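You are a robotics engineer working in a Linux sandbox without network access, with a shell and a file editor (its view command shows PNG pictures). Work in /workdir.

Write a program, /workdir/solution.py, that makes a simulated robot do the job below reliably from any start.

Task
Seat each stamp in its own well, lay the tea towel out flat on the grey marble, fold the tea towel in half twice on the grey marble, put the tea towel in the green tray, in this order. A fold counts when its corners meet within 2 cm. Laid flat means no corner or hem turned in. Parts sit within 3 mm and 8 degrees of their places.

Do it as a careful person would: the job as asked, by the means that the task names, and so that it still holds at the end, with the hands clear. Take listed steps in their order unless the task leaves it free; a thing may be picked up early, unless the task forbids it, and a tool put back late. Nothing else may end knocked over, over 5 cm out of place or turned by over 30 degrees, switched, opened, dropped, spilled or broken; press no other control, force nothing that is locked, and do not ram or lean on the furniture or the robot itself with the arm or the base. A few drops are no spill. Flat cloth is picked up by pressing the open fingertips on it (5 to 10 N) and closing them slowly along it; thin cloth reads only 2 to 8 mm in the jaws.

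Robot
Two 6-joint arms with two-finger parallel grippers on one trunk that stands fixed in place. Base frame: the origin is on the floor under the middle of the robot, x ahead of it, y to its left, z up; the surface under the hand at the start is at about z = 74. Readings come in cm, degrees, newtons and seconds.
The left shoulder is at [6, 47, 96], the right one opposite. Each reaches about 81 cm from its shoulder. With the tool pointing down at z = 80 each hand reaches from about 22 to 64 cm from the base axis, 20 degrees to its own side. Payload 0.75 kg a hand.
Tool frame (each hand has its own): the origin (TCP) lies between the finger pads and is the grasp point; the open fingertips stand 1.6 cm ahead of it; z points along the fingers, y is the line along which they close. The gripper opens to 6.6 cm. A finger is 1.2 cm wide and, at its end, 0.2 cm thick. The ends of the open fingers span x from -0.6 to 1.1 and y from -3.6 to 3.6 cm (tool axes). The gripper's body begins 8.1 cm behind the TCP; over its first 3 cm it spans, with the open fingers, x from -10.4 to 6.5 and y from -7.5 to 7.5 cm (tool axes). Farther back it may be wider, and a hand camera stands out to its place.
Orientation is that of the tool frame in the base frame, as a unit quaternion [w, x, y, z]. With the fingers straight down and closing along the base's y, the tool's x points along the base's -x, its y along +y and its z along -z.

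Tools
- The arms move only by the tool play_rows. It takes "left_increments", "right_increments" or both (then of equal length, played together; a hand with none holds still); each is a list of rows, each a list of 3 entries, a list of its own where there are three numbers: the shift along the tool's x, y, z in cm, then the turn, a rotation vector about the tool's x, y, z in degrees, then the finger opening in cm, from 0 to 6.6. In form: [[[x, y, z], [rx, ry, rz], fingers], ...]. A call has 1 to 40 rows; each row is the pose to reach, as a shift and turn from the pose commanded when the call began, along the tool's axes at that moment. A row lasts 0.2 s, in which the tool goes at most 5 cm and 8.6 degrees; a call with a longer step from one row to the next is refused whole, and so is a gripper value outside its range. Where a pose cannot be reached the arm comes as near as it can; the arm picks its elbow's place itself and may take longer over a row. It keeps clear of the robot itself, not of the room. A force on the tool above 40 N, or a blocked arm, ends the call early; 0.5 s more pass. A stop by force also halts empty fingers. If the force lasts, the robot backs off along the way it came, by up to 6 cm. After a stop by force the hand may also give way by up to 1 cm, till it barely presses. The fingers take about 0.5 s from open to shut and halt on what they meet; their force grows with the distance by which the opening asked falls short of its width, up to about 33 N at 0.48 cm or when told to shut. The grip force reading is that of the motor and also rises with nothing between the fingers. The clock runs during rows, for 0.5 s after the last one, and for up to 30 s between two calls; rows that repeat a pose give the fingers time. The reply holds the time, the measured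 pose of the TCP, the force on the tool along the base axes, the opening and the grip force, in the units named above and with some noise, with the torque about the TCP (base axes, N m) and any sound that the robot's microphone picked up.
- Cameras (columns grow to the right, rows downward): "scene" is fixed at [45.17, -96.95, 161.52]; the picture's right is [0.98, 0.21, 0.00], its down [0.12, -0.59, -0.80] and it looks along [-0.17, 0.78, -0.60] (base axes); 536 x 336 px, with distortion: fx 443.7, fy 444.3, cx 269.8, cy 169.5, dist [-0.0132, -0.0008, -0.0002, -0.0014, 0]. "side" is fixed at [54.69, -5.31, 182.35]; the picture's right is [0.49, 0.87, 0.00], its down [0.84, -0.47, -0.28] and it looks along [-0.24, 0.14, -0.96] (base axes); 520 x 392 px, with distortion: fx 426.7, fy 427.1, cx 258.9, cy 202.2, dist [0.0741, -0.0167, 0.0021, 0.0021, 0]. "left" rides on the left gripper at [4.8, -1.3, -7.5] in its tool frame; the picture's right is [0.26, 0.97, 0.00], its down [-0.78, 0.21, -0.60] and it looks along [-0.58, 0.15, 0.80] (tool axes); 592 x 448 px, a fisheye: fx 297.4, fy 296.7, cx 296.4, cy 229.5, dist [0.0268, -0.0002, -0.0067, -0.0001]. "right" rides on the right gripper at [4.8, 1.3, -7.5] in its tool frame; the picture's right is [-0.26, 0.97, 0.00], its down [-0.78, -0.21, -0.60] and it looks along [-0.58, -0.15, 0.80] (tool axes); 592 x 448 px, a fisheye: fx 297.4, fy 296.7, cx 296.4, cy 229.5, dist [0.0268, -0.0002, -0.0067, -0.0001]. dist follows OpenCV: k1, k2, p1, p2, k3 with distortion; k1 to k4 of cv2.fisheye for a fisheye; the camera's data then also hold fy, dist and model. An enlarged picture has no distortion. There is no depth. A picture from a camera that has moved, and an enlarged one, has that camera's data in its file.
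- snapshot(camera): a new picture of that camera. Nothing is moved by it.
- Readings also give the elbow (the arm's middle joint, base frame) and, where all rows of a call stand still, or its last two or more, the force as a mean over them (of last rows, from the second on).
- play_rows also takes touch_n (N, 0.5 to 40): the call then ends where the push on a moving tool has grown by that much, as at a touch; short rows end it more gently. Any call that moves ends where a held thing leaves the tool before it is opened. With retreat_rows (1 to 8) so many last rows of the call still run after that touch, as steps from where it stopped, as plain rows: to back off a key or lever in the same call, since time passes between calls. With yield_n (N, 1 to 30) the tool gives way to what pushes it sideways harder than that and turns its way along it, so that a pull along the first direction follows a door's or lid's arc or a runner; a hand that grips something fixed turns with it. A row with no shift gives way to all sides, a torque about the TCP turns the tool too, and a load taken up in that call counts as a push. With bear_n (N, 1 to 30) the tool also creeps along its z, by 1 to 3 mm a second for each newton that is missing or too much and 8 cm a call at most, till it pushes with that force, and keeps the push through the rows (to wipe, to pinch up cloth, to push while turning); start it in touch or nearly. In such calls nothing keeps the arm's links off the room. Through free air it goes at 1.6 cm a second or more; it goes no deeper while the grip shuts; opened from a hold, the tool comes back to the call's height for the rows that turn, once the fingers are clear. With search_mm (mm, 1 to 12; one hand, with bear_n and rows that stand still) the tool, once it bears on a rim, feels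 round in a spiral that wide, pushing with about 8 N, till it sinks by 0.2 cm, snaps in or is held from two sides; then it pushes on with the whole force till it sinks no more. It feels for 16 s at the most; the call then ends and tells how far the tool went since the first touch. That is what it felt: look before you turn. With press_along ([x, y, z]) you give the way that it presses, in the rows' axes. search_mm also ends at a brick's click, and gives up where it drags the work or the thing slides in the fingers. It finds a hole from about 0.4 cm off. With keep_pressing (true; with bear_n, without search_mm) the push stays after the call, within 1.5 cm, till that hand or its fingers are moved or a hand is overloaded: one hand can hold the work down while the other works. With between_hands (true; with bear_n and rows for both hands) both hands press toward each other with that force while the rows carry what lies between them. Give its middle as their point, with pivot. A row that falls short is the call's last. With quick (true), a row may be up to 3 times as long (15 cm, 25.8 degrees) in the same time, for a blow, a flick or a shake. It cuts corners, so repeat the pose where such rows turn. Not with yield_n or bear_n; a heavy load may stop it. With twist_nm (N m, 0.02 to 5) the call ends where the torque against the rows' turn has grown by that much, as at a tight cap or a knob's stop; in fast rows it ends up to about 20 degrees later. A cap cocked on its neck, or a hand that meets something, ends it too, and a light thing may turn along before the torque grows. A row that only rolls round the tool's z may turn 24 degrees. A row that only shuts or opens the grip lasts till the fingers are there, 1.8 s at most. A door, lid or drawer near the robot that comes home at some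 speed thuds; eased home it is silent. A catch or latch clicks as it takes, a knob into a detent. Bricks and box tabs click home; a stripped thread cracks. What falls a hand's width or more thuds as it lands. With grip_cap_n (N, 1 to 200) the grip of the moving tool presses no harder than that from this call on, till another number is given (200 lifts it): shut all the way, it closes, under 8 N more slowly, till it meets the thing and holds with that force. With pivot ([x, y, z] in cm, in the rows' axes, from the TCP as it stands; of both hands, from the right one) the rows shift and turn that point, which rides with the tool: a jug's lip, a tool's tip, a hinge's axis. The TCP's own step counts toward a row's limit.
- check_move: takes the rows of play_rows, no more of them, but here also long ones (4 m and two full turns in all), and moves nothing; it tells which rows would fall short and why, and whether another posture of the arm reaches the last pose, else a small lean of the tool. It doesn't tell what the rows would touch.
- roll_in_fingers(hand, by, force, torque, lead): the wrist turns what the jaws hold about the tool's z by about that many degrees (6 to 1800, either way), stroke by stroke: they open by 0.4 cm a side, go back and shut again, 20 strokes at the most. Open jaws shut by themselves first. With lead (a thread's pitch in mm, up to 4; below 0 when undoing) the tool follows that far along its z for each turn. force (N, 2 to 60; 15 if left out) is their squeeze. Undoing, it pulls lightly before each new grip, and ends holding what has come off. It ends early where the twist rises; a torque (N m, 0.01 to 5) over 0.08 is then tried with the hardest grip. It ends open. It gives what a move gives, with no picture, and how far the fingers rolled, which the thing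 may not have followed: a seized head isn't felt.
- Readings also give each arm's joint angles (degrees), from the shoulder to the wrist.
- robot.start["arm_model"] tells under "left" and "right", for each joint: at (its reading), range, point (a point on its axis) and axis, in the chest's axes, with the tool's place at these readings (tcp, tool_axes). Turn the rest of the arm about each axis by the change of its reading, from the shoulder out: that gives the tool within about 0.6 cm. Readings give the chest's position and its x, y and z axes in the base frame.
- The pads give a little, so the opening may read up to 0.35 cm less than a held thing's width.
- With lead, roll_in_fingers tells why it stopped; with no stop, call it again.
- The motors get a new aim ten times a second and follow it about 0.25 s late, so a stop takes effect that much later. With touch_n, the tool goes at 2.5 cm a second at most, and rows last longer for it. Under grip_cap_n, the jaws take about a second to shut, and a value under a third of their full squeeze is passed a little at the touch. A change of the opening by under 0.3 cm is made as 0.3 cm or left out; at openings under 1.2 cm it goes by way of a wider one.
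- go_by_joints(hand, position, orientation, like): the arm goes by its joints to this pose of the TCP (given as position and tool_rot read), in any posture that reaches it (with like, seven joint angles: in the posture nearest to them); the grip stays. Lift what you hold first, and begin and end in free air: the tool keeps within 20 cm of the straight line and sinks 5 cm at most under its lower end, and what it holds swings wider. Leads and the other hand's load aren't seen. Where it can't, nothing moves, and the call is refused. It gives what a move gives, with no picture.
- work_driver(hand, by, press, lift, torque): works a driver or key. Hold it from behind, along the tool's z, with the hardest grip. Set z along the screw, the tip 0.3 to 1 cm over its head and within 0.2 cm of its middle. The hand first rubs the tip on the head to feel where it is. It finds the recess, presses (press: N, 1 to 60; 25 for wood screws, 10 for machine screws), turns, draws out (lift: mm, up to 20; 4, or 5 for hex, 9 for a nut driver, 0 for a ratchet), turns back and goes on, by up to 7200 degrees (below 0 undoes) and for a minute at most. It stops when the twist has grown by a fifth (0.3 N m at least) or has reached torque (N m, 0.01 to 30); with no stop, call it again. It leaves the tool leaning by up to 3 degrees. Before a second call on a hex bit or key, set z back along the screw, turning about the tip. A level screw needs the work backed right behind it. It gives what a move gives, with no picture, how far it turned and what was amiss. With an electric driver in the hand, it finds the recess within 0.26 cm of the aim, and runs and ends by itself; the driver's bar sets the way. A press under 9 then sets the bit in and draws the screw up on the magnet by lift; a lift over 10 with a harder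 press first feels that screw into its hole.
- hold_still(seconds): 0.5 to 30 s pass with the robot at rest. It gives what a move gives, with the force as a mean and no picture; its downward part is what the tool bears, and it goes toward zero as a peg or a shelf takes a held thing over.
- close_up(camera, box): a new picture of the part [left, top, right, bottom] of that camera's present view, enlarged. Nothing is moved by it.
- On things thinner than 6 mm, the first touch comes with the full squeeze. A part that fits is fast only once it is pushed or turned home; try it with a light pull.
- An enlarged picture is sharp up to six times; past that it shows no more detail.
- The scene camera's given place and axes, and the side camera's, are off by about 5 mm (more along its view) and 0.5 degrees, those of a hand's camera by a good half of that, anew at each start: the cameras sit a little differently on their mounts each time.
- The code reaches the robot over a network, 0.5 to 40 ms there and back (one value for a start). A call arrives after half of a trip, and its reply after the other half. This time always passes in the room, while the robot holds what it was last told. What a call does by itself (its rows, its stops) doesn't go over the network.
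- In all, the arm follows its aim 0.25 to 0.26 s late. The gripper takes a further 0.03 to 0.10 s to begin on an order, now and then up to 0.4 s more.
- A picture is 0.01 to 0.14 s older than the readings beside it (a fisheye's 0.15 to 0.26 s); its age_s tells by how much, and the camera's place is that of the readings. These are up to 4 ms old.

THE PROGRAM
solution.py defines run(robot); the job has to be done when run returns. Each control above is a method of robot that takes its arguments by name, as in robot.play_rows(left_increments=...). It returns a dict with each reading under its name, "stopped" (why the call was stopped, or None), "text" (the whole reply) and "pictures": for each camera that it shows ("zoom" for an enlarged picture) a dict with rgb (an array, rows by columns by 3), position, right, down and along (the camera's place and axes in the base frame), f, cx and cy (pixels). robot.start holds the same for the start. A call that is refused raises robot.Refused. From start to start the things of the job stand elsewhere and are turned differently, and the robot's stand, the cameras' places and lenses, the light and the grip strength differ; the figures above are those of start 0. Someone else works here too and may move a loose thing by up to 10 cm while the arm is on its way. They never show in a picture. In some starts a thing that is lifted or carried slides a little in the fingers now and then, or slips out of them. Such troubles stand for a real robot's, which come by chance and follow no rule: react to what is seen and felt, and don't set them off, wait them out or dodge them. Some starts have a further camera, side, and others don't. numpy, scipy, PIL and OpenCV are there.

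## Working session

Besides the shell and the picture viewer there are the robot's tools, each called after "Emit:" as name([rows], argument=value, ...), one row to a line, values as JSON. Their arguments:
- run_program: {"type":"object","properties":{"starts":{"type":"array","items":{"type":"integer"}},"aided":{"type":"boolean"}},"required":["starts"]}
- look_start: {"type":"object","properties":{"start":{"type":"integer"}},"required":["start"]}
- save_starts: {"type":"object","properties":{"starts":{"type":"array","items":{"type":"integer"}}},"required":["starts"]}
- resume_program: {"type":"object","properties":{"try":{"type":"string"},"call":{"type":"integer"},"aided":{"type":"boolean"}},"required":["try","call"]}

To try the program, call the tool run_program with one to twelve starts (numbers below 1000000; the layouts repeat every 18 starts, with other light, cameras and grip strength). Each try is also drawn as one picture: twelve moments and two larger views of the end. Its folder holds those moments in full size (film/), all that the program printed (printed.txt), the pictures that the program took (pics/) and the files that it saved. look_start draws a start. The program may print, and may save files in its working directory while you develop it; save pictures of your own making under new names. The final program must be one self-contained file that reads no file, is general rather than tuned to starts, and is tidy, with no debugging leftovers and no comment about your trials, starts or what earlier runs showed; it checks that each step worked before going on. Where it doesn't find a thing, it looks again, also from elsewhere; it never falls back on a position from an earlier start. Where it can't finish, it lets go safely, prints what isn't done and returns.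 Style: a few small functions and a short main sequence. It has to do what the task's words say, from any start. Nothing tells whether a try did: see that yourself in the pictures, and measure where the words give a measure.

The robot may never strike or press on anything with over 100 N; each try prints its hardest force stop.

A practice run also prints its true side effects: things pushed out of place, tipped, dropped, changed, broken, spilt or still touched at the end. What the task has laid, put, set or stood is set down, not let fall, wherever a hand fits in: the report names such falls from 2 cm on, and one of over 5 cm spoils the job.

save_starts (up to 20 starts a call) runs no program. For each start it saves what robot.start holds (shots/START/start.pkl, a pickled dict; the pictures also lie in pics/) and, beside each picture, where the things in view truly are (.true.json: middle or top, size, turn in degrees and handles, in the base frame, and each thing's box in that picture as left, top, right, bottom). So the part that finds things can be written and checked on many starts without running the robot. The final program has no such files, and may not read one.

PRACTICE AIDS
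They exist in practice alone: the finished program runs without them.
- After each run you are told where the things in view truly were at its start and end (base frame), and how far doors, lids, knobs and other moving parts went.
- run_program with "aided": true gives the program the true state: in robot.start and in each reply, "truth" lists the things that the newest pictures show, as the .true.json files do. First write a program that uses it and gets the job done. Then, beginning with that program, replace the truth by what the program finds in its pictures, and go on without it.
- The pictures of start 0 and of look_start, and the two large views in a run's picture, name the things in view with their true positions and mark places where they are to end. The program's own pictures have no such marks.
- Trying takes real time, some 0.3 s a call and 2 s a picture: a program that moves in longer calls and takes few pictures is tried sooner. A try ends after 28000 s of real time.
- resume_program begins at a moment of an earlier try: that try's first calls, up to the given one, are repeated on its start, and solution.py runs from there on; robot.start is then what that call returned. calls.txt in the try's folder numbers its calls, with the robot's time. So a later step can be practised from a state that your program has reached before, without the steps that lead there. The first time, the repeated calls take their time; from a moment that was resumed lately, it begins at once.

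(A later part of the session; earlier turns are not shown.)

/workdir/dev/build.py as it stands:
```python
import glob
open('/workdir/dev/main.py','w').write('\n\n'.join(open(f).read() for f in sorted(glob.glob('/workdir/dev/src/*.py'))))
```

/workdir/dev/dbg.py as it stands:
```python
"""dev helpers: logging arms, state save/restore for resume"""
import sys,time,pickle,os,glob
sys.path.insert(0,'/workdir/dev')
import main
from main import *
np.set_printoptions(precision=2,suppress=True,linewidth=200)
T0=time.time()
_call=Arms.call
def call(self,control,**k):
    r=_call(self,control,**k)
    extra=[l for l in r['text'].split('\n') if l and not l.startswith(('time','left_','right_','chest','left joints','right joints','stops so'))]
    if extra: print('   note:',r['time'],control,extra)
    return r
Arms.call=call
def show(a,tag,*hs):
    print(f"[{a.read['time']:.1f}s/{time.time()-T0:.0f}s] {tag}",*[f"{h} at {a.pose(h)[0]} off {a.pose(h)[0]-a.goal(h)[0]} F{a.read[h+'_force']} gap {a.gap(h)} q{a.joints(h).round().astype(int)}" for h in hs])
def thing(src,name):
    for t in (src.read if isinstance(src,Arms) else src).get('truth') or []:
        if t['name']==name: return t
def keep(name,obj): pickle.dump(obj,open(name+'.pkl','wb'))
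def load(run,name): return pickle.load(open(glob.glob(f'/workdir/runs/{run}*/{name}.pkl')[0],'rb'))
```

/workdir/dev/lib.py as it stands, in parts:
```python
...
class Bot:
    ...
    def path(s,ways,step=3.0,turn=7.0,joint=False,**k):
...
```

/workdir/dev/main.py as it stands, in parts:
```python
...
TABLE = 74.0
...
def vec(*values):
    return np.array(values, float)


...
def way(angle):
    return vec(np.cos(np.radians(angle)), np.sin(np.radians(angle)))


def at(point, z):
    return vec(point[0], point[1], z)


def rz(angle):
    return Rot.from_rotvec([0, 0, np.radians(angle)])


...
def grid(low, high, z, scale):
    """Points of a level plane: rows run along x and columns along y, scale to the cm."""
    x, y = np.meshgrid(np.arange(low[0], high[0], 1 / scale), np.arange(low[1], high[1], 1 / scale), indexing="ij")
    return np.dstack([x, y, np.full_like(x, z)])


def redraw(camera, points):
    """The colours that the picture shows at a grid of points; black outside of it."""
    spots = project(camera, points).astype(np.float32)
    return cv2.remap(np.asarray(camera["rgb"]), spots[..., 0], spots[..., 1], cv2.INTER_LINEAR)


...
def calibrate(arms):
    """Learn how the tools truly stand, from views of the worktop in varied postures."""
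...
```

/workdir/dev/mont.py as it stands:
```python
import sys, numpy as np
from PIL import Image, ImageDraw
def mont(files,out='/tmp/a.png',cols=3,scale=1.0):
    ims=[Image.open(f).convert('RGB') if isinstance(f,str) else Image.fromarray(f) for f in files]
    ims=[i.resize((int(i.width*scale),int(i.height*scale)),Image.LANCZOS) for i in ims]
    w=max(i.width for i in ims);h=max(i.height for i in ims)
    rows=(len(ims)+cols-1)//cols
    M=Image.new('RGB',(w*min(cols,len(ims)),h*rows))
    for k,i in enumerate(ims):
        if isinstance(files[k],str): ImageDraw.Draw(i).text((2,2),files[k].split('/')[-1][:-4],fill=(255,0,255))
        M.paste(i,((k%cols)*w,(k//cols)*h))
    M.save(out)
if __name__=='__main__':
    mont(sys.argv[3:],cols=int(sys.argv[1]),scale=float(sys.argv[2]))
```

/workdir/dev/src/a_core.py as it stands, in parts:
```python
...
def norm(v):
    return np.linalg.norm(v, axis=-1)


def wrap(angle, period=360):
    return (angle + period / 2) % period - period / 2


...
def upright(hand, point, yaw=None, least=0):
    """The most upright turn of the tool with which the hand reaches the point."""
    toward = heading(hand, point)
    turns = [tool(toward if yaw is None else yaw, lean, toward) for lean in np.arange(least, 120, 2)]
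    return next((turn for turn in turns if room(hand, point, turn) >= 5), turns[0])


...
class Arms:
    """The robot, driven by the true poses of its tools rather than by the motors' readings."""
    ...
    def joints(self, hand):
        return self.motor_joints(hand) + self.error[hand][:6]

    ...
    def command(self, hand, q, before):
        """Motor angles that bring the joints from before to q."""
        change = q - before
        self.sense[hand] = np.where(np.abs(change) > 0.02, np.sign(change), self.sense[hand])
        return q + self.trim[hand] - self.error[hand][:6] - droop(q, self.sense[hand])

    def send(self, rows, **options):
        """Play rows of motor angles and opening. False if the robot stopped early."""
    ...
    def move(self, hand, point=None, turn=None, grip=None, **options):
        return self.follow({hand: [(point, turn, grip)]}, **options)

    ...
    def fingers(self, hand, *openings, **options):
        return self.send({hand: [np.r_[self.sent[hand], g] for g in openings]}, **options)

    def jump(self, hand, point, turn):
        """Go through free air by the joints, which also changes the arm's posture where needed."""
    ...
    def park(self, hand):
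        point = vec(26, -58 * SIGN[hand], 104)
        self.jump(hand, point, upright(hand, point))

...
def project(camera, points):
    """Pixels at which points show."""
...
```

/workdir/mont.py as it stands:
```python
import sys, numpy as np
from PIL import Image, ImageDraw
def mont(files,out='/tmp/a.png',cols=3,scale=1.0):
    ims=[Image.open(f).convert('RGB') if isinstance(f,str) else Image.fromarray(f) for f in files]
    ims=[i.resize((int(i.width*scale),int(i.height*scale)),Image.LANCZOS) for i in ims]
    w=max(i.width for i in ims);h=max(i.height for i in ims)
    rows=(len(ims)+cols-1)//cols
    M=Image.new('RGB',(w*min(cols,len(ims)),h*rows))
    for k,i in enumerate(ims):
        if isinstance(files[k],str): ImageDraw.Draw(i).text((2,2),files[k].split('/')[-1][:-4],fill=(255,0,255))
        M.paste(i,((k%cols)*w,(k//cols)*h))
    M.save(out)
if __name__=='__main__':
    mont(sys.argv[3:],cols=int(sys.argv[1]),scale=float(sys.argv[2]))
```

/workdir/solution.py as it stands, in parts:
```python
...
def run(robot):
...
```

```bash
cd /workdir/dev; cat >> dbg.py <<'E'
def quiet():
    sys.stdout=open('log.txt','w',buffering=1)
E
for s in 1 3 8; do head -12 ../runs/017_start$s/printed.txt; done; python3 - <<'E'
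from dbg import *
from mont import mont
V,P,T,err=load('017_start1','data')
mont([P[k]['rgb'] for k in('s0','s1','s2')]+[cv2.resize(P[k]['rgb'],None,fx=448/P[k]['rgb'].shape[0],fy=448/P[k]['rgb'].shape[0]) for k in('h0','h1','diamond biscuit stamp')],cols=3)
print({k:(P[k]['rgb'].shape,round(P[k]['f'])) for k in P})
E
```

```text
fit 2722 1.9761810302734375 
 [[ 0.62  0.02 -0.28 -1.97  1.77  1.17  0.11  0.08  0.01 -0.31 -0.1  -0.01]
 [-1.15 -0.37  0.26  3.52  1.21 -3.32 -0.25  0.01  0.13  0.13 -0.25 -0.02]]
[42.6s/72s] cal left at [ 25.15  58.13 104.05] off [0. 0. 0.] F[3.9, 1.2, -0.2] gap 6.6 q[-28 -25 118  -2  88   1] right at [ 25.99 -57.09 103.92] off [0. 0. 0.] F[9.0, -4.2, 1.7] gap 6.6 q[-30 -25 118   4  88  -4]
[47.8s/77s] survey right at [ 35.98 -11.45  98.04] off [-0.02  0.05  0.04] F[-8.0, -11.0, -2.0] gap 6.6 q[50 22 75  0 83  0]
[50.3s/82s] survey right at [ 48.08 -11.52  98.04] off [ 0.08 -0.02  0.04] F[-18.3, -15.6, -6.2] gap 6.6 q[ 40  45  35   0 100   0]
[52.8s/85s] survey right at [ 41.98 -17.56  97.78] off [-0.02 -0.06 -0.22] F[12.3, 12.5, 1.6] gap 6.6 q[ 39  22  75   0  83 -60]
[55.7s/90s] holder right at [ 52.11 -16.47  90.07] off [0.11 0.03 0.07] F[2.0, 1.6, 3.6] gap 6.6 q[33 45 50  0 85 34]
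[57.8s/94s] holder right at [52.13 -6.35 90.11] off [0.13 0.15 0.11] F[-18.4, -18.3, -3.0] gap 6.6 q[41 55 33  0 82 41]
[60.5s/98s] over right at [ 28.44 -16.93  84.76] off [ 0.14 -0.03 -0.24] F[8.6, 9.8, -3.0] gap 6.6 q[ 53  16 112   0  52   0]
[61.4s/100s]   settle right at [ 28.25 -16.82  84.98] off [-0.05  0.08 -0.02] F[7.2, 8.9, -4.3] gap 6.6 q[ 54  15 112   0  52   0]
[62.3s/100s]   settle right at [ 28.16 -16.93  84.99] off [-0.14 -0.03 -0.01] F[6.1, 10.5, -3.2] gap 6.6 q[ 54  15 113   0  52   1]
fit 3343 2.8350863456726074 
 [[-0.02 -0.13  0.13 -1.14  1.33 -1.99 -0.1  -0.05 -0.15 -0.33 -0.03  0.01]
 [-1.02 -0.14  0.1   4.05 -0.34 -3.32 -0.23  0.1   0.26 -0.15 -0.05 -0.02]]
[43.9s/72s] cal left at [ 25.06  58.03 103.83] off [0. 0. 0.] F[3.3, 2.4, -0.1] gap 6.61 q[-29 -25 119  -1  88  -2] right at [ 26.61 -57.14 104.02] off [0. 0. 0.] F[8.3, -2.2, 1.9] gap 6.61 q[-30 -25 118   4  86  -4]
[49.8s/77s] survey right at [ 36.07 -21.46  97.94] off [ 0.07  0.04 -0.06] F[-7.4, -7.3, -0.9] gap 6.61 q[40  8 95  0 77  0]
[52.2s/81s] survey right at [ 48.02 -21.59  97.98] off [ 0.02 -0.09 -0.02] F[-12.1, -7.5, -3.7] gap 6.61 q[31 28 66  0 86  0]
[54.8s/85s] survey right at [ 41.94 -27.48  97.88] off [-0.06  0.02 -0.12] F[11.4, 5.7, 2.2] gap 6.61 q[ 29  11  91   0  78 -60]
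[57.7s/90s] holder right at [ 52.05 -26.41  89.96] off [ 0.05  0.09 -0.04] F[-12.3, -5.2, 0.0] gap 6.61 q[24 33 72  0 75 24]
[59.9s/93s] holder right at [ 51.98 -16.49  89.94] off [-0.02  0.01 -0.06] F[-15.6, -10.7, -1.5] gap 6.61 q[34 45 51  0 84 34]
[62.7s/97s] over right at [ 27.98 -28.67  84.96] off [-0.02  0.03 -0.04] F[7.5, 5.4, -3.3] gap 6.61 q[ 40   2 132   0  46   1]
[62.7s/97s]   settle right at [ 27.98 -28.67  84.96] off [-0.02  0.03 -0.04] F[7.5, 5.4, -3.3] gap 6.61 q[ 40   2 132   0  46   1]
[62.7s/97s]   settle right at [ 27.98 -28.67  84.96] off [-0.02  0.03 -0.04] F[7.5, 5.4, -3.3] gap 6.61 q[ 40   2 132   0  46   1]
fit 3200 2.1525561809539795 
 [[-0.76  0.03 -0.6   2.54 -0.39  1.82 -0.15  0.39  0.11 -0.15 -0.18 -0.01]
 [ 0.31  0.11 -0.24 -1.28 -0.39 -0.34 -0.24  0.17  0.25  0.39  0.12 -0.  ]]
[43.0s/68s] cal left at [ 26.38  57.6  104.19] off [0. 0. 0.] F[2.8, 1.0, -0.6] gap 6.59 q[-30 -25 118   3  86   2] right at [ 26.16 -58.43 104.02] off [0. 0. 0.] F[10.8, -4.1, 3.9] gap 6.59 q[-28 -24 118  -1  86   0]
[48.0s/72s] survey right at [ 36.03 -31.5   97.94] off [ 0.03 -0.   -0.06] F[-9.1, -5.2, -1.5] gap 6.59 q[ 27  -2 108   0  74   0]
[50.3s/76s] survey right at [ 48.05 -31.53  97.93] off [ 0.05 -0.03 -0.07] F[-14.1, -4.7, -5.1] gap 6.59 q[20 18 81  0 81  0]
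[52.8s/81s] survey right at [ 42.01 -37.57  97.81] off [ 0.01 -0.07 -0.19] F[13.2, 4.4, 1.6] gap 6.59 q[ 15   5 100   0  76 -60]
[55.5s/86s] holder right at [ 52.01 -36.51  89.96] off [ 0.01 -0.01 -0.04] F[-14.8, -3.0, 1.1] gap 6.59 q[13 27 83  0 70 13]
[57.5s/90s] holder right at [ 52.01 -26.48  90.  ] off [ 0.01  0.02 -0.  ] F[-17.2, -7.4, -2.1] gap 6.59 q[24 33 72  0 75 24]
[60.3s/93s] over right at [ 28.06 -38.62  84.86] off [ 0.06  0.08 -0.14] F[10.8, 5.1, -2.6] gap 6.59 q[ 21  -6 142   0  44   0]
[61.2s/95s]   settle right at [ 28.03 -38.7   85.04] off [ 0.03 -0.    0.04] F[9.5, 6.0, -5.3] gap 6.59 q[ 21  -7 142   0  44   0]
[61.2s/95s]   settle right at [ 28.03 -38.7   85.04] off [ 0.03 -0.    0.04] F[9.5, 6.0, -5.3] gap 6.59 q[ 21  -7 142   0  44   0]
{'s0': ((448, 592, 3), 297), 's1': ((448, 592, 3), 297), 's2': ((448, 592, 3), 297), 'h0': ((592, 592, 3), 645), 'h1': ((592, 592, 3), 590), 'round biscuit stamp': ((592, 592, 3), 835), 'square biscuit stamp': ((592, 592, 3), 820), 'six-sided biscuit stamp': ((592, 592, 3), 830), 'oval biscuit stamp': ((592, 592, 3), 903), 'three-sided biscuit stamp': ((592, 592, 3), 860), 'diamond biscuit stamp': ((592, 592, 3), 830), 'oblong biscuit stamp': ((592, 592, 3), 860)}
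```

View /tmp/a.png

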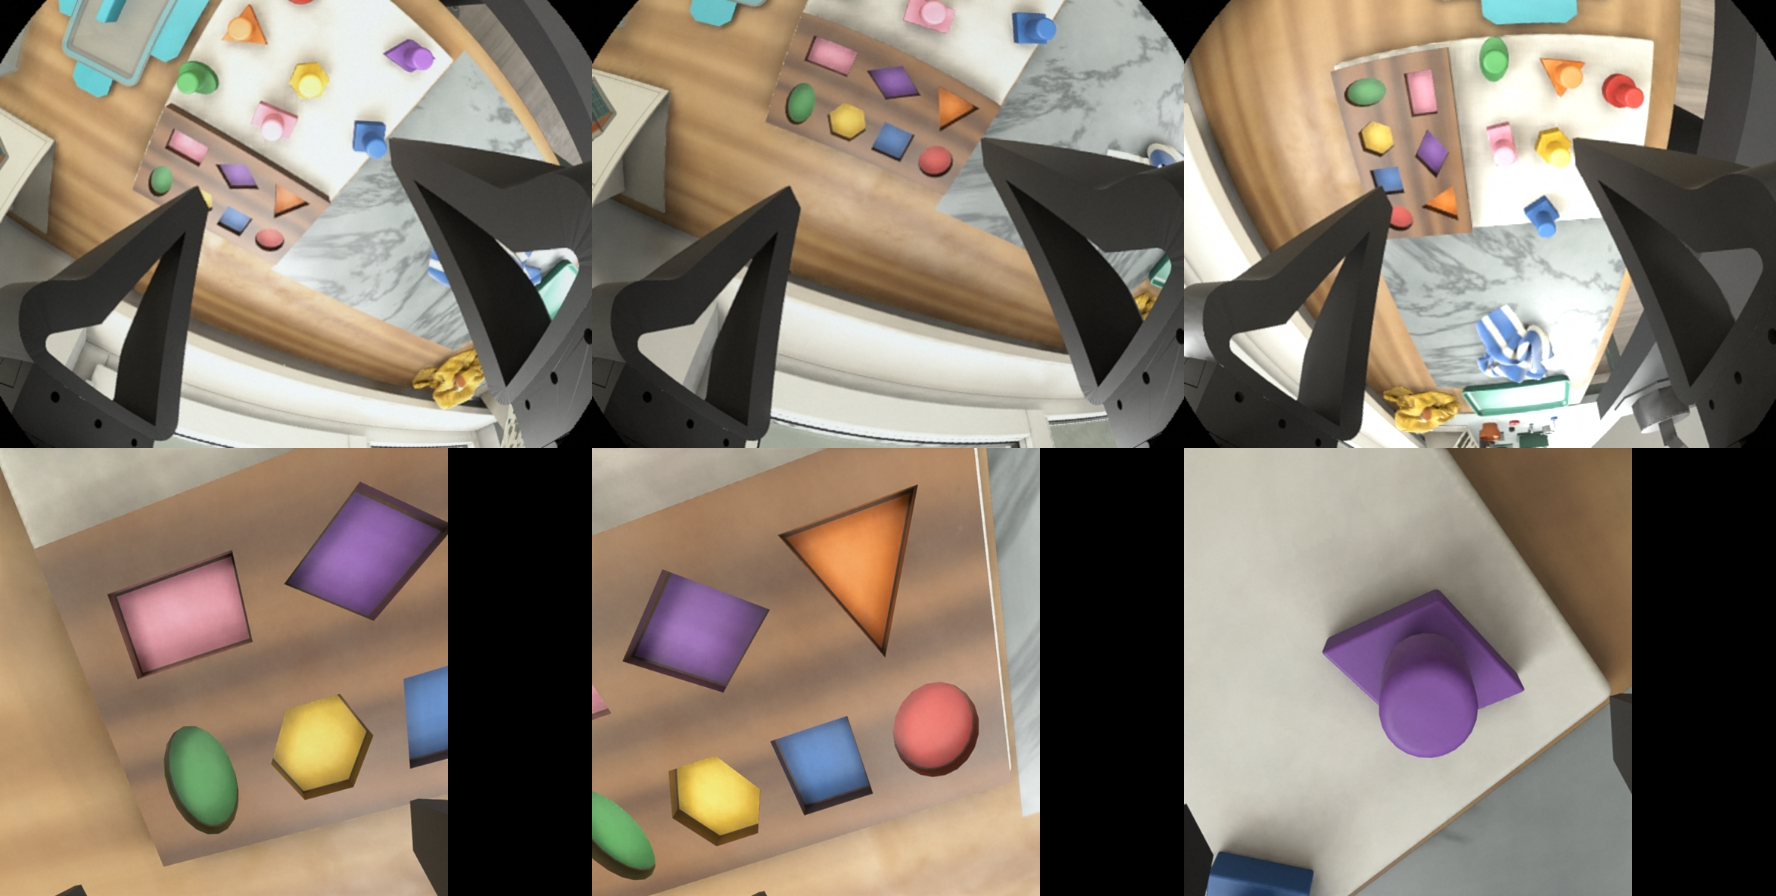

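```bash
cd /workdir/dev
python3 - <<'E'
from dbg import *
from mont import mont
out=[]
for run in('017_start1','017_start3','017_start8'):
    V,P,T,err=load(run,'data'); yh=T['stamp holder']['centre'][1]
    row=[]
    for k,dy in(('h0',-5),('h1',5)):
        g=grid((44.5,yh+min(0,dy*2.2)-(dy>0)*3),(57.2,yh+max(0,dy*2.2)+(dy<0)*3),76.7,40); im=redraw(P[k],g).copy()
        print(run,k,P[k]['position'],g[0,0])
        row.append(im)
    out.append(row)
im=out[1][0].copy(); im2=out[1][1].copy()
for i in(im,im2):
    for x in range(20,i.shape[0],40): i[x,::4]=255
    for y in range(0,i.shape[1],40): i[::4,y]=255
mont([im,im2],cols=2)
E
```

```text
017_start1 h0 [ 47.48 -15.23  97.38] [ 44.5 -22.5  76.7]
017_start1 h1 [46.57 -5.96 96.81] [ 44.5 -14.5  76.7]
017_start3 h0 [ 47.36 -25.13  97.14] [ 44.5 -32.5  76.7]
017_start3 h1 [ 47.34 -15.21  97.16] [ 44.5 -24.5  76.7]
017_start8 h0 [ 47.48 -35.04  97.18] [ 44.5 -42.5  76.7]
017_start8 h1 [ 47.47 -25.06  97.23] [ 44.5 -34.5  76.7]
```

View /tmp/a.png

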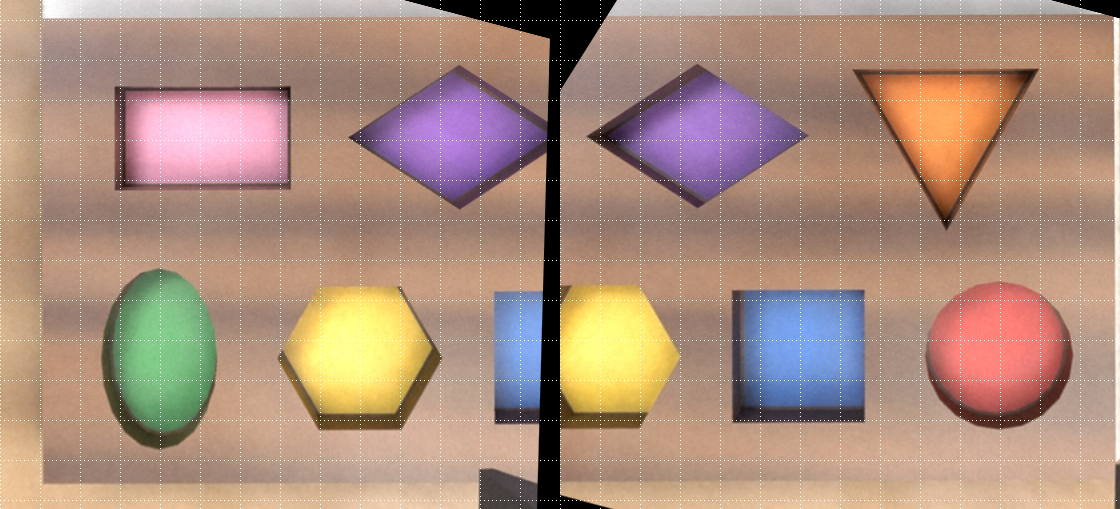

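```bash
cd /workdir/dev; cat > col1.py <<'E'
from dbg import *
import json
S={}
def add(k,c,p,r=1):
    u,v=np.round(project(c,p)).astype(int); H,W=c['rgb'].shape[:2]
    if 3<u<W-3 and 3<v<H-3: return np.median(c['rgb'][v-r:v+r+1,u-r:u+r+1].reshape(-1,3),0)
rows=[]
for s in range(18):
    st=pickle.load(open(f'../shots/{s}/start.pkl','rb'))
    T={t['name']:t for t in json.load(open(glob.glob(f'../shots/{s}/pics/*side.true.json')[0]))['things']}
    yh=T['stamp holder']['centre'][1]
    for cam in('side','scene','right','left'):
        c=st['pictures'][cam]
        g=grid((25,yh-10),(44,yh+10),75,2); im=redraw(c,g).reshape(-1,3).astype(float)
        ok=(im.min(1)>110)&(im.max(1)/im.min(1).clip(1)<1.35)
        g=grid((23,yh+13),(59,yh+30),74,2); m=redraw(c,g).reshape(-1,3).astype(float); okm=(m.min(1)>70)&(m.max(1)/m.min(1).clip(1)<1.35)
        g=grid((61,yh-10),(70,yh+30),74,2); w=redraw(c,g).reshape(-1,3).astype(float); okw=(w[:,0]>1.25*w[:,2])
        f=lambda a,o: np.median(a[o],0).astype(int) if o.sum()>50 else None
        if cam in('right','left'): print(s,cam,'board',f(im,ok),'marble',f(m,okm),'wood',f(w,okw))
E
python3 col1.py
```

```text
0 right board [237 238 228] marble [193 197 186] wood [213 179 135]
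0 left board [236 231 217] marble [176 177 166] wood [72 66 55]
1 right board [243 245 236] marble [202 210 205] wood [228 198 163]
1 left board [220 210 195] marble [176 178 173] wood [188 159 133]
2 right board [222 225 230] marble [141 151 160] wood [185 156 124]
2 left board [167 161 162] marble [122 125 127] wood [165 132 100]
3 right board [254 253 253] marble [203 207 210] wood [250 214 177]
3 left board [254 254 253] marble [218 221 224] wood [233 196 163]
4 right board [247 247 247] marble [173 184 192] wood [168 137 102]
4 left board [255 255 254] marble [195 199 204] wood [232 195 164]
5 right board [186 177 178] marble [119 119 126] wood [138 107  81]
5 left board [254 254 255] marble [168 175 188] wood [188 152 117]
6 right board [199 193 181] marble [177 173 163] wood [194 160 117]
6 left board [239 226 210] marble [204 197 183] wood [175 138 101]
7 right board [254 254 254] marble [232 238 246] wood [235 205 175]
7 left board [217 215 217] marble [156 162 170] wood [151 129 111]
8 right board [248 238 227] marble [178 175 165] wood [193 155 114]
8 left board [241 239 233] marble [196 206 202] wood [182 153 112]
9 right board [254 254 253] marble [216 218 222] wood [227 194 168]
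9 left board None marble None wood [7 5 3]
10 right board [232 231 234] marble [159 169 180] wood [195 166 141]
10 left board [226 227 226] marble [167 179 185] wood [167 138 109]
11 right board [252 249 240] marble [165 170 169] wood [199 161 117]
11 left board [245 233 221] marble [160 160 157] wood None
12 right board [254 254 253] marble [183 191 194] wood [210 169 124]
12 left board [237 239 236] marble [194 202 203] wood [207 173 139]
13 right board [230 223 224] marble [204 201 205] wood [132 105  84]
13 left board [254 241 227] marble [191 187 182] wood [212 176 146]
14 right board [246 250 252] marble [177 187 191] wood [203 169 130]
14 left board [233 227 225] marble [170 174 177] wood [178 145 111]
15 right board [242 243 250] marble [170 183 196] wood [197 169 142]
15 left board [208 213 218] marble [149 165 177] wood [172 156 136]
16 right board [246 234 224] marble [167 165 161] wood [214 171 131]
16 left board [237 226 218] marble [176 176 173] wood [195 159 122]
17 right board [254 238 222] marble [209 199 190] wood [216 168 128]
17 left board [254 253 253] marble [200 204 204] wood [188 156 126]
```

```bash
cd /workdir/dev; cat > col2.py <<'E'
from dbg import *
import json
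from mont import mont
N={'round':(255,0,0),'square':(0,0,255),'six-sided':(200,200,0),'oval':(0,160,0),'three-sided':(255,128,0),'diamond':(128,0,200),'oblong':(255,100,200)}
can=np.full((900,900,3),255,np.uint8)
def chroma(rgb):
    f=np.log(np.asarray(rgb,np.float32)+10); return np.stack([f[...,0]-f[...,1],f[...,2]-f[...,1]],-1)
def dot(px,col):
    for a,b in chroma(px.reshape(-1,3)): cv2.circle(can,(int(300+a*300),int(350-b*300)),1,col,-1)
for v in np.arange(-1.5,2,.5): cv2.line(can,(int(300+v*300),0),(int(300+v*300),900),(220,220,220)); cv2.line(can,(0,int(350-v*300)),(900,int(350-v*300)),(220,220,220))
rng=np.random.default_rng(0)
def samp(c,P):
    uv=np.round(project(c,P)).astype(int); H,W=c['rgb'].shape[:2]; ok=(uv>2).all(1)&(uv[:,0]<W-2)&(uv[:,1]<H-2)
    px=cv2.blur(c['rgb'],(2,2))[uv[ok,1],uv[ok,0]]; return px[px.max(1)>75]
def scene(c,T,dy=0):
    yh=T['stamp holder']['centre'][1]
    dot(samp(c,np.c_[rng.uniform(61,70,30),rng.uniform(yh-10,yh+30,30),np.full(30,74)]),(150,110,60))
    dot(samp(c,np.c_[rng.uniform(50,50.9,30),rng.uniform(yh-10,yh+4,30),np.full(30,76.7)]),(90,50,30))
    dot(samp(c,np.c_[rng.uniform(23,59,20),rng.uniform(yh+13,yh+20,20),np.full(20,74)]),(120,120,120))
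for s in range(18):
    st=pickle.load(open(f'../shots/{s}/start.pkl','rb'))
    T={t['name']:t for t in json.load(open(glob.glob(f'../shots/{s}/pics/*side.true.json')[0]))['things']}
    c=st['pictures']['right']; scene(c,T); scene(st['pictures']['left'],T)
    for cam in('right','left','side'):
      c=st['pictures'][cam]
      yh=T['stamp holder']['centre'][1]
      g=grid((23,yh-13),(44,yh+13),77,4); im=redraw(c,g)
      hsv=cv2.cvtColor(im,cv2.COLOR_RGB2HSV)
      for n,col in N.items():
        t=T.get(n+' biscuit stamp')
        if not t: continue
        m=(norm(g[...,:2]-t['centre'][:2])<3)&(hsv[...,1]>50)&(hsv[...,2]>70)
        if n not in('three-sided',): m&=~((hsv[...,0]>8)&(hsv[...,0]<20))
        m=cv2.erode(np.uint8(m),np.ones((5,5)))>0
        if m.sum()>20 and cam!='side': dot(im[m][rng.choice(m.sum(),15)],col)
for run in('017_start1','017_start3','017_start8'):
    V,P,T,err=load(run,'data')
    for n,col in N.items():
        c=P[n+' biscuit stamp']; ce=vec(*T[n+' biscuit stamp']['centre'])
        dot(samp(c,ce+rng.uniform(-1,1,(40,3))*[.7,.7,2]),col)
cv2.imwrite('/tmp/a.png',can[...,::-1])
E
python3 col2.py
```

```text
(no output)
```

View /tmp/a.png

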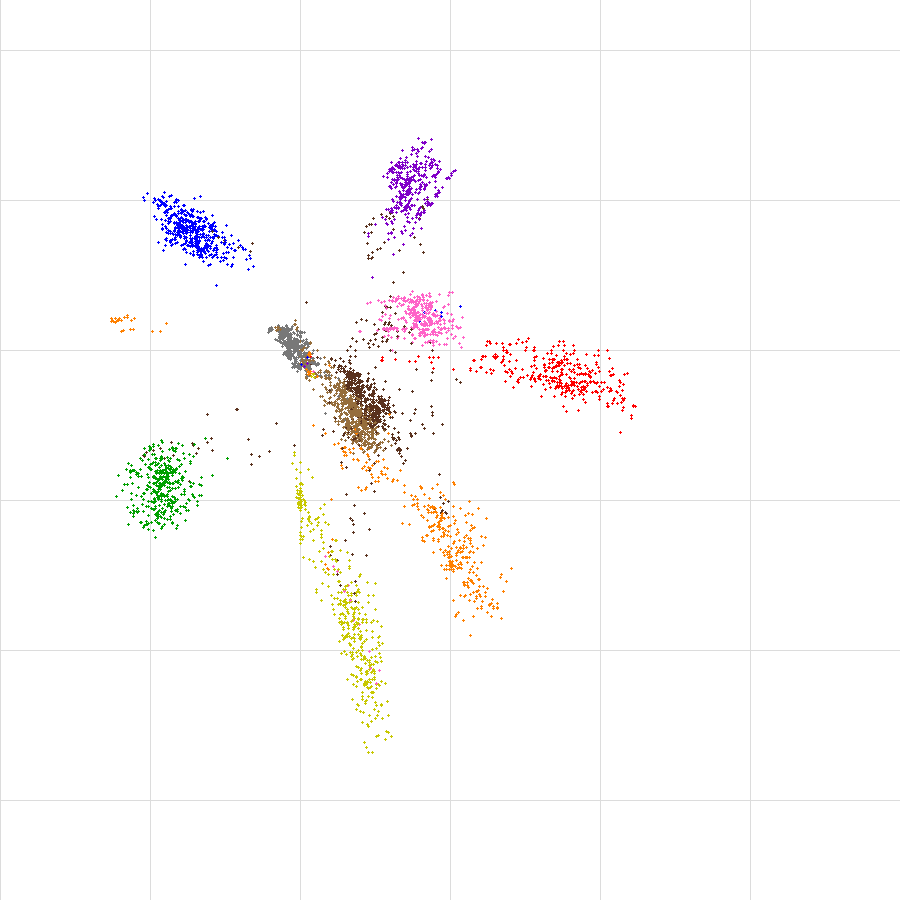

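```bash
cd /workdir/dev; cat > src/b_stampsee.py <<'E'
# ---------------------------------------------------------------- seeing stamps and wells

def ring(rx, ry_, count=24, start=0):
    return way(start + np.arange(count) * 360 / count).T * [rx, ry_]


# name: outline of the foot as it lies in its well, the turn after which it looks the same, the well in the holder
STAMPS = {
    "round": (ring(1.75, 1.75), 1, (2.7, 7.5)),
    "square": (ring(2.19, 2.19, 4, 45), 90, (2.7, 2.5)),
    "six-sided": (ring(1.95, 1.95, 6, 30), 60, (2.7, -2.5)),
    "oval": (ring(2.15, 1.35), 180, (2.7, -7.5)),
    "three-sided": (ring(2.5, 2.5, 3), 120, (-3.2, 6.2)),
    "diamond": (ring(1.7, 2.6, 4), 180, (-2.8, 0)),
    "oblong": (ring(1.697, 2.97, 4, 45), 180, (-2.8, -6.4)),
}
# logarithms of red and of blue over green, in shade and in glare
TINTS = {
    "round": [(0.9, -0.1), (0.68, -0.03)],
    "square": [(-0.37, 0.4)],
    "six-sided": [(0.18, -0.95), (0.0, -0.55)],
    "oval": [(-0.46, -0.45), (-0.35, -0.33)],
    "three-sided": [(0.55, -0.8), (0.42, -0.58)],
    "diamond": [(0.37, 0.52)],
    "oblong": [(0.44, 0.1), (0.25, 0.13)],
    "other": [(0, 0), (0.08, -0.06), (0.19, -0.2), (0.3, -0.17), (0.25, -0.38), (-0.58, 0.1)],
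}
BOARD, RIM, WELL_FLOOR = TABLE + 1.0, TABLE + 2.7, TABLE + 1.5
FOOT, STAMP_HEIGHT, KNOB, CLEARANCE = 1.3, 4.4, 1.0, 0.09


def tints(rgb):
    """Which of TINTS each pixel has; -1 where it is too dark to tell, as on the fingers."""
    smooth = cv2.GaussianBlur(np.asarray(rgb), (0, 0), 0.8)
    level = np.log(smooth + np.float32(10))
    chroma = level[..., ::2] - level[..., 1:2]
    label = np.argmin([np.min([norm(chroma - np.float32(tint)) for tint in shades], 0) for shades in TINTS.values()], 0)
    return np.where(smooth.max(2) < np.where(label == len(STAMPS), 85, 35), -1, label)


def prism(outline, *heights):
    return np.vstack([np.c_[outline, np.full(len(outline), z)] for z in heights])


def stamp_solids(name):
    knob = np.vstack([prism(ring(KNOB, KNOB), FOOT, STAMP_HEIGHT - 0.2), prism(ring(KNOB - 0.15, KNOB - 0.15), STAMP_HEIGHT)])
    return [prism(STAMPS[name][0], 0, FOOT), knob]


def well_rim(name):
    """The opening of a well, in the holder's frame."""
    foot, _, centre = STAMPS[name]
    sides = np.roll(foot, -1, 0) - foot
    outward = sides[:, ::-1] * [1, -1] / norm(sides)[:, None]
    before = np.roll(outward, 1, 0)
    return prism(foot + centre + CLEARANCE * (outward + before) / (1 + (outward * before).sum(1))[:, None], 0)


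def placed(points, pose):
    """Points of a thing at a pose: x, y, z, turn about the vertical, tilts about x and y."""
    return (Rot.from_rotvec(np.radians([pose[4], pose[5], 0])) * rz(pose[3])).apply(points) + pose[:3]


def outside(picture, solids, pose, spots):
    """How many pixels each spot lies outside of the thing's silhouette."""
    depths = []
    for solid in solids:
        corners = project(picture, placed(solid, pose))
        hull = corners[cv2.convexHull(np.float32(corners), returnPoints=False).ravel()]
        sides = np.roll(hull, -1, 0) - hull
        outward = sides[:, ::-1] * [1, -1] / np.maximum(norm(sides), 1e-9)[:, None]
        depths.append((spots @ outward.T - (hull * outward).sum(1)).max(1))
    return np.min(depths, 0)


def outline(mask, hidden=None):
    """Pixels along the edge of a mask, but for those where something may cover it."""
    spots = np.vstack([np.zeros((0, 2), int)] + [c[:, 0] for c in cv2.findContours(
        np.uint8(mask), cv2.RETR_EXTERNAL, cv2.CHAIN_APPROX_NONE)[0]])
    hidden = np.pad((np.zeros_like(mask) if hidden is None else hidden)[1:-1, 1:-1], 1, constant_values=True)
    spots = spots[cv2.dilate(np.uint8(hidden), np.ones((7, 7)))[spots[:, 1], spots[:, 0]] == 0]
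    return spots[::max(1, len(spots) // 250)].astype(float)


def fit_outline(picture, solids, spots, guesses, freedom):
    """The pose at which the silhouette runs along the spots, and the share of them that it then meets."""
    if len(spots) < 20:
        return guesses[0], 0.0
    pixel = (guesses[0][:3] - picture["position"]) @ picture["along"] / picture["f"]

    def misses(pose):
        return (outside(picture, solids, pose, spots) + 0.5) * pixel

    def refined(guess, pose, tolerances):
        for tolerance in tolerances:
            trust = 1 / np.sqrt(1 + (misses(pose) / tolerance) ** 2)
            pose = least_squares(lambda p: np.r_[trust * misses(p), 0.1 * (p - guess) / freedom], pose, max_nfev=3).x
        return pose

    guess, pose = min(((g, refined(g, g, (1, 0.3))) for g in guesses), key=lambda c: np.minimum(np.abs(misses(c[1])), 0.2).sum())
    pose = refined(guess, pose, (0.15, 0.07, 0.04, 0.03))
    return pose, np.mean(np.abs(misses(pose)) < max(0.07, 1.2 * pixel))


def patch_near(picture, mask, point, reach):
    """The parts of a mask that come within some cm of the sight line to a point."""
    spot = project(picture, point)
    rows, columns = np.indices(mask.shape)
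    near = np.hypot(columns - spot[0], rows - spot[1]) < reach * picture["f"] / ((point - picture["position"]) @ picture["along"])
    parts = ndimage.label(ndimage.binary_opening(mask, np.ones((3, 3))))[0]
    sizes = np.bincount(parts[near], minlength=parts.max() + 1)
    sizes[0] = 0
    return (sizes > 0.15 * sizes.max())[parts]


def see_stamp(picture, name, guess, freedom, any_turn=False):
    """Pose of a stamp near a guess, and how well it fits the picture."""
    label, own = tints(picture["rgb"]), list(STAMPS).index(name)
    mask = patch_near(picture, label == own, guess[:3] + vec(0, 0, 1.5), 2.5)
    hidden = ndimage.binary_opening((label != own) & (label != len(STAMPS)), np.ones((5, 5)))
    turns = np.arange(0, STAMPS[name][1], 30) if any_turn else [0]
    return fit_outline(picture, stamp_solids(name), outline(mask, hidden),
                       [guess + vec(0, 0, 0, turn, 0, 0) for turn in turns], vec(*freedom))


def well_place(holder, name):
    return placed(at(STAMPS[name][2], 0), holder)


def see_wells(picture, holder, names, freedom):
    """Pose of the holder from the rims of these empty wells, and how well they fit the picture."""
    label = tints(picture["rgb"])
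    level = np.log(cv2.GaussianBlur(np.asarray(picture["rgb"]), (0, 0), 0.8) + np.float32(10))
    spots = []
    for name in names:
        rim, centre = well_rim(name), at(STAMPS[name][2], 0)
        inner, outer = (cv2.fillPoly(np.zeros(label.shape, np.uint8), [np.int32(project(picture, placed(
            rim + grow * (rim - centre) / norm(rim - centre)[:, None], holder)))], 1) > 0 for grow in (0.3, 0.8))
        wood = outer & ~inner & (label == len(STAMPS))
        if wood.sum() > 50:
            unlike = level - np.median(level[wood], 0)
            hole = outer & ((unlike.mean(2) < -0.3) | (np.ptp(unlike, axis=2) > 0.22))
            hole = patch_near(picture, ndimage.binary_closing(hole, np.ones((3, 3))), well_place(holder, name), 1)
            spots.append(outline(hole, ~outer))
    return fit_outline(picture, [well_rim(name) for name in names], np.vstack([np.zeros((0, 2))] + spots), [holder], vec(*freedom))
E
python3 build.py; cat > geo1.py <<'E'
from dbg import *
from mont import mont
def draw(pic,solids,pose,spots=None):
    im=pic['rgb'].copy()
    if spots is not None:
        for u,v in spots.astype(int): im[v,u]=(0,255,255)
    for s in solids:
        c=project(pic,placed(s,pose)); cv2.polylines(im,[np.int32(cv2.convexHull(np.float32(c))*16)],True,(0,0,0),1,cv2.LINE_AA,4)
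    return im
_fo=main.fit_outline; LAST=[]
def fo(picture,solids,spots,g,f):
    r=_fo(picture,solids,spots,g,f); LAST.append((picture,solids,r[0],spots)); return r
main.fit_outline=fo
if __name__=='__main__':
  out=[]; ST=[]; WE=[]
  for run in('017_start1','017_start3','017_start8'):
    V,P,T,err=load(run,'data'); yh=T['stamp holder']['centre'][1]
    for n in STAMPS:
        t=T[n+' biscuit stamp']; t0=time.time()
        pose,q=see_stamp(P[n+' biscuit stamp'],n,vec(*t['centre'][:2],75,0,0,0),(2,2,.3,30,.01,.01),True)
        print(run,n,pose[:2]-t['centre'][:2],round(pose[2],2),round(wrap(pose[3]-t['yaw']-90,STAMPS[n][1]),1),round(q,2),round(time.time()-t0,1))
        ST.append((n,*LAST[-1]))
        if run.endswith('3') and n in('three-sided','oblong','six-sided'): out.append(draw(*LAST[-1]))
    for k,names in(('h0',['oblong','oval','six-sided','diamond']),('h1',['diamond','three-sided','square','round'])):
        pose=vec(50.8,yh,76.7,0,0,0)
        for i in range(2): pose,q=see_wells(P[k],pose,names,(2,2,.3,10,.01,.01))
        print(run,k,pose,q); WE.append((names,*LAST[-1]))
        if run.endswith('3') or (run.endswith('1') and k=='h0'): out.append(draw(*LAST[-1]))
  pickle.dump((ST,WE),open('/tmp/geo.pkl','wb'))
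  mont([cv2.resize(o,None,fx=.8,fy=.8,interpolation=cv2.INTER_AREA) for o in out],cols=3)
E
python3 geo1.py
```

```text
017_start1 round [-0.48  0.16] 74.94 0.1 1.0 0.2
017_start1 square [-0.45  0.17] 74.97 0.6 1.0 0.2
017_start1 six-sided [-0.5   0.15] 74.92 0.5 1.0 0.2
017_start1 oval [-0.48  0.11] 75.1 -0.1 1.0 0.2
017_start1 three-sided [-1.    0.45] 74.75 -0.0 0.87 0.2
017_start1 diamond [-0.44  0.21] 74.71 0.1 0.99 0.2
017_start1 oblong [-0.46  0.17] 75.01 -0.4 0.93 0.2
017_start1 h0 [ 50.34 -11.31  76.78   0.06  -0.    -0.  ] 0.931758530183727
017_start1 h1 [ 50.36 -11.31  76.78  -0.26  -0.     0.  ] 0.8936507936507937
017_start3 round [-0.45  0.17] 74.87 0.3 1.0 0.2
017_start3 square [-0.19  0.44] 74.99 -0.1 1.0 0.2
017_start3 six-sided [-0.07  0.44] 74.87 0.2 0.9 0.2
017_start3 oval [-0.09  0.41] 75.06 0.1 1.0 0.2
017_start3 three-sided [-0.51  0.42] 74.86 0.3 0.97 0.2
017_start3 diamond [-0.13  0.46] 74.89 0.1 0.99 0.2
017_start3 oblong [-0.12  0.39] 75.11 0.4 1.0 0.2
017_start3 h0 [ 50.72 -21.03  76.74   0.18  -0.    -0.  ] 0.9607142857142857
017_start3 h1 [ 50.68 -21.04  76.76   0.04  -0.     0.  ] 0.9031593406593407
017_start8 round [ 0.3  -0.17] 74.97 -0.0 1.0 0.2
017_start8 square [ 0.34 -0.19] 74.97 0.0 1.0 0.2
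017_start8 six-sided [ 0.34 -0.19] 74.89 -0.1 0.91 0.2
017_start8 oval [ 0.3  -0.18] 75.06 0.1 1.0 0.2
017_start8 three-sided [-0.15  0.05] 74.89 -0.2 0.98 0.2
017_start8 diamond [ 0.4  -0.14] 74.84 0.1 0.97 0.2
017_start8 oblong [ 0.36 -0.25] 75.09 -0.5 1.0 0.2
017_start8 h0 [ 51.12 -31.71  76.72   0.01  -0.    -0.  ] 0.9586834733893558
017_start8 h1 [ 51.16 -31.69  76.75  -0.14  -0.     0.  ] 0.8799157303370787
```

View /tmp/a.png

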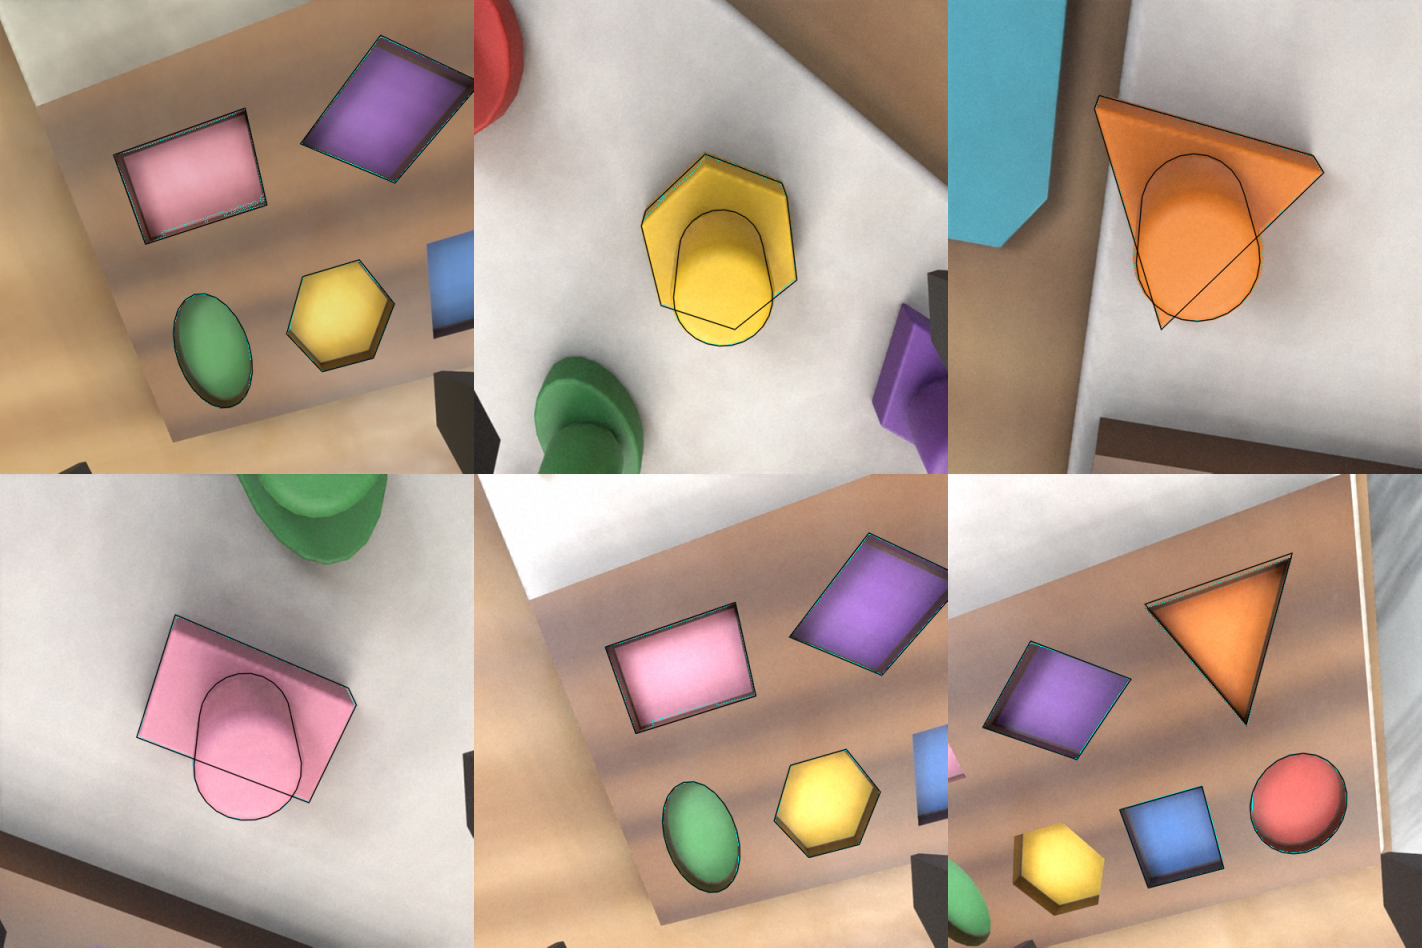

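```bash
cd /workdir/dev; cat > geo2.py <<'E'
from dbg import *
ST,WE=pickle.load(open('/tmp/geo.pkl','rb'))
names=list(STAMPS)
def solids(n,g):
    i=names.index(n); sx,sy=g[4+2*i:6+2*i]
    if n in('round','square','six-sided','three-sided'): sy=sx
    foot,knob,H,ch=g[:4]
    k=np.vstack([prism(ring(knob,knob),foot,H-ch),prism(ring(knob-ch*.3,knob-ch*.3),H-ch*.3),prism(ring(knob-ch,knob-ch),H)])
    if n=='three-sided': k=k+[g[18],0,0]
    return [prism(STAMPS[n][0]*[sx,sy],0,foot),k]
g0=np.r_[1.3,1.0,4.4,.2,np.ones(14),0]
x0=np.r_[g0,np.concatenate([s[3][[0,1,3]] for s in ST])]
def f(x):
    r=[]
    for i,(n,pic,_,pose,spots) in enumerate(ST):
        a,b,c=x[19+3*i:22+3*i]; p=vec(a,b,75.03,c,0,0); px=(p[:3]-pic['position'])@pic['along']/pic['f']
        r.append((outside(pic,solids(n,x[:19]),p,spots)+.5)*px)
    return np.r_[np.concatenate(r),0.01*(x-x0)]
s=least_squares(f,x0,loss='cauchy',f_scale=.02,max_nfev=15); np.set_printoptions(precision=3)
print(s.x[:4],s.x[18],np.median(np.abs(s.fun)))
for i,n in enumerate(names): print(n,s.x[4+2*i:6+2*i],np.ptp(solids(n,s.x)[0],axis=0))
x0=np.r_[np.ravel([STAMPS[n][2] for n in names]),np.ones(14),np.concatenate([w[3][[0,1,3]] for w in WE])]
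def rim(n,x):
    i=names.index(n); sc=x[14+2*i:16+2*i].copy()
    if n in('round','square','six-sided','three-sided'): sc[1]=sc[0]
    return prism((well_rim(n)[:,:2]-STAMPS[n][2])*sc+x[2*i:2*i+2],0)
def f(x):
    r=[]
    for i,(ns,pic,_,pose,spots) in enumerate(WE):
        a,b,c=x[28+3*i:31+3*i]; p=vec(a,b,76.73,c,0,0); px=(p[:3]-pic['position'])@pic['along']/pic['f']
        r.append((outside(pic,[rim(n,x) for n in ns],p,spots)+.5)*px)
    return np.r_[np.concatenate(r),0.02*(x-x0)]
s=least_squares(f,x0,loss='cauchy',f_scale=.02,max_nfev=15)
for i,n in enumerate(names): print(n,s.x[2*i:2*i+2],s.x[14+2*i:16+2*i],np.ptp(rim(n,s.x),axis=0))
print(s.x[28:].reshape(-1,3),np.median(np.abs(s.fun)))
E
python3 geo2.py
```

```text
[1.175 1.051 4.236 0.218] -0.0036069455414856366 0.007703068683842317
round [0.998 1.   ] [3.493 3.493 1.175]
square [1.006 1.   ] [3.115 3.115 1.175]
six-sided [0.999 1.   ] [3.373 3.895 1.175]
oval [1.015 1.01 ] [4.364 2.727 1.175]
three-sided [0.993 1.   ] [3.725 4.301 1.175]
diamond [0.989 0.989] [3.361 5.142 1.175]
oblong [1.015 1.012] [2.436 4.25  1.175]
round [3.75  7.256] [1.001 1.   ] [3.686 3.686 0.   ]
square [3.729 2.257] [1.019 1.   ] [3.338 3.338 0.   ]
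six-sided [ 3.725 -2.738] [1.004 1.   ] [3.571 4.124 0.   ]
oval [ 3.738 -7.747] [1.005 1.005] [4.507 2.895 0.   ]
three-sided [-2.061  5.961] [1.003 1.   ] [4.031 4.654 0.   ]
diamond [-1.783 -0.238] [0.995 1.004] [3.598 5.552 0.   ]
oblong [-1.807 -6.642] [0.96  0.998] [2.476 4.372 0.   ]
[[ 49.326 -11.073   0.048]
 [ 49.347 -11.077   0.058]
 [ 49.7   -20.788   0.109]
 [ 49.662 -20.814   0.332]
 [ 50.101 -31.467  -0.078]
 [ 50.137 -31.459   0.125]] 0.008585641934464639
```

```bash
cd /workdir/dev; python3 - <<'E'
s=open('src/b_stampsee.py').read()
s=s.replace('ring(2.19, 2.19, 4, 45)','ring(2.205, 2.205, 4, 45)').replace('ring(2.15, 1.35)','ring(2.17, 1.355)').replace('(ring(2.5, 2.5, 3), 120, (-3.2, 6.2))','(ring(2.485, 2.485, 3), 120, (-3.1, 6.2))').replace('ring(1.7, 2.6, 4)','ring(1.68, 2.58, 4)').replace('ring(1.697, 2.97, 4, 45)','ring(1.71, 2.99, 4, 45)')
s=s.replace('1.3, 4.4, 1.0, 0.09','1.18, 4.27, 1.05, 0.1')
open('src/b_stampsee.py','w').write(s)
E
python3 build.py
cat > /workdir/solution.py <<'E'
import sys; sys.path.insert(0,'/workdir/dev')
from dbg import *
def run(robot):
    quiet(); a=Arms(robot); a.park('left'); h='right'; rng=np.random.default_rng(0); L=[]
    for mode in('ramp','ramp2','again'):
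      for i in range(7):
        p=vec(rng.uniform(47,54),rng.uniform(-35,-14),84); R=upright(h,p)
        a.jump(h,p+vec(-3,-3,4),R); a.move(h,p+vec(0,0,3),R); a.move(h,p,step=1)
        for k in range(5):
            now=a.joints(h); miss=a.aim[h]-now; L.append((mode,i,k,miss,a.pose(h)[0]-p,a.sense[h].copy(),a.sent[h].copy(),now))
            print(mode,i,k,miss,a.pose(h)[0]-p,a.sense[h])
            if k==4: break
            if mode.startswith('ramp'):
                miss[np.abs(miss) < vec(0.03, 0.2, 0.05, 0.15, 0.12, 0.3)] = 0
                a.trim[h]+=miss*(1 if mode=='ramp' else .6)
                m=a.command(h,a.aim[h],a.aim[h]-miss); s=a.sent[h]
                a.send({h:[np.r_[s+(m-s)*f,6.6] for f in(.4,.6,.75,.87,.95,1,1)]})
            else:
                a.trim[h]+=miss; q=a.aim[h]; back=vec(.5,1.5,.7,.5,-1.5,1); rows=[]; prev=q
                for f in(1,1,.6,.3,.12,.04,0,0):
                    rows.append(np.r_[a.command(h,q-back*f,prev),6.6]); prev=q-back*f
                    if f==0: rows[-1]=np.r_[a.command(h,q,q-back),6.6]
                a.send({h:rows})
    keep('L',L)
E
```

```text
(no output)
```

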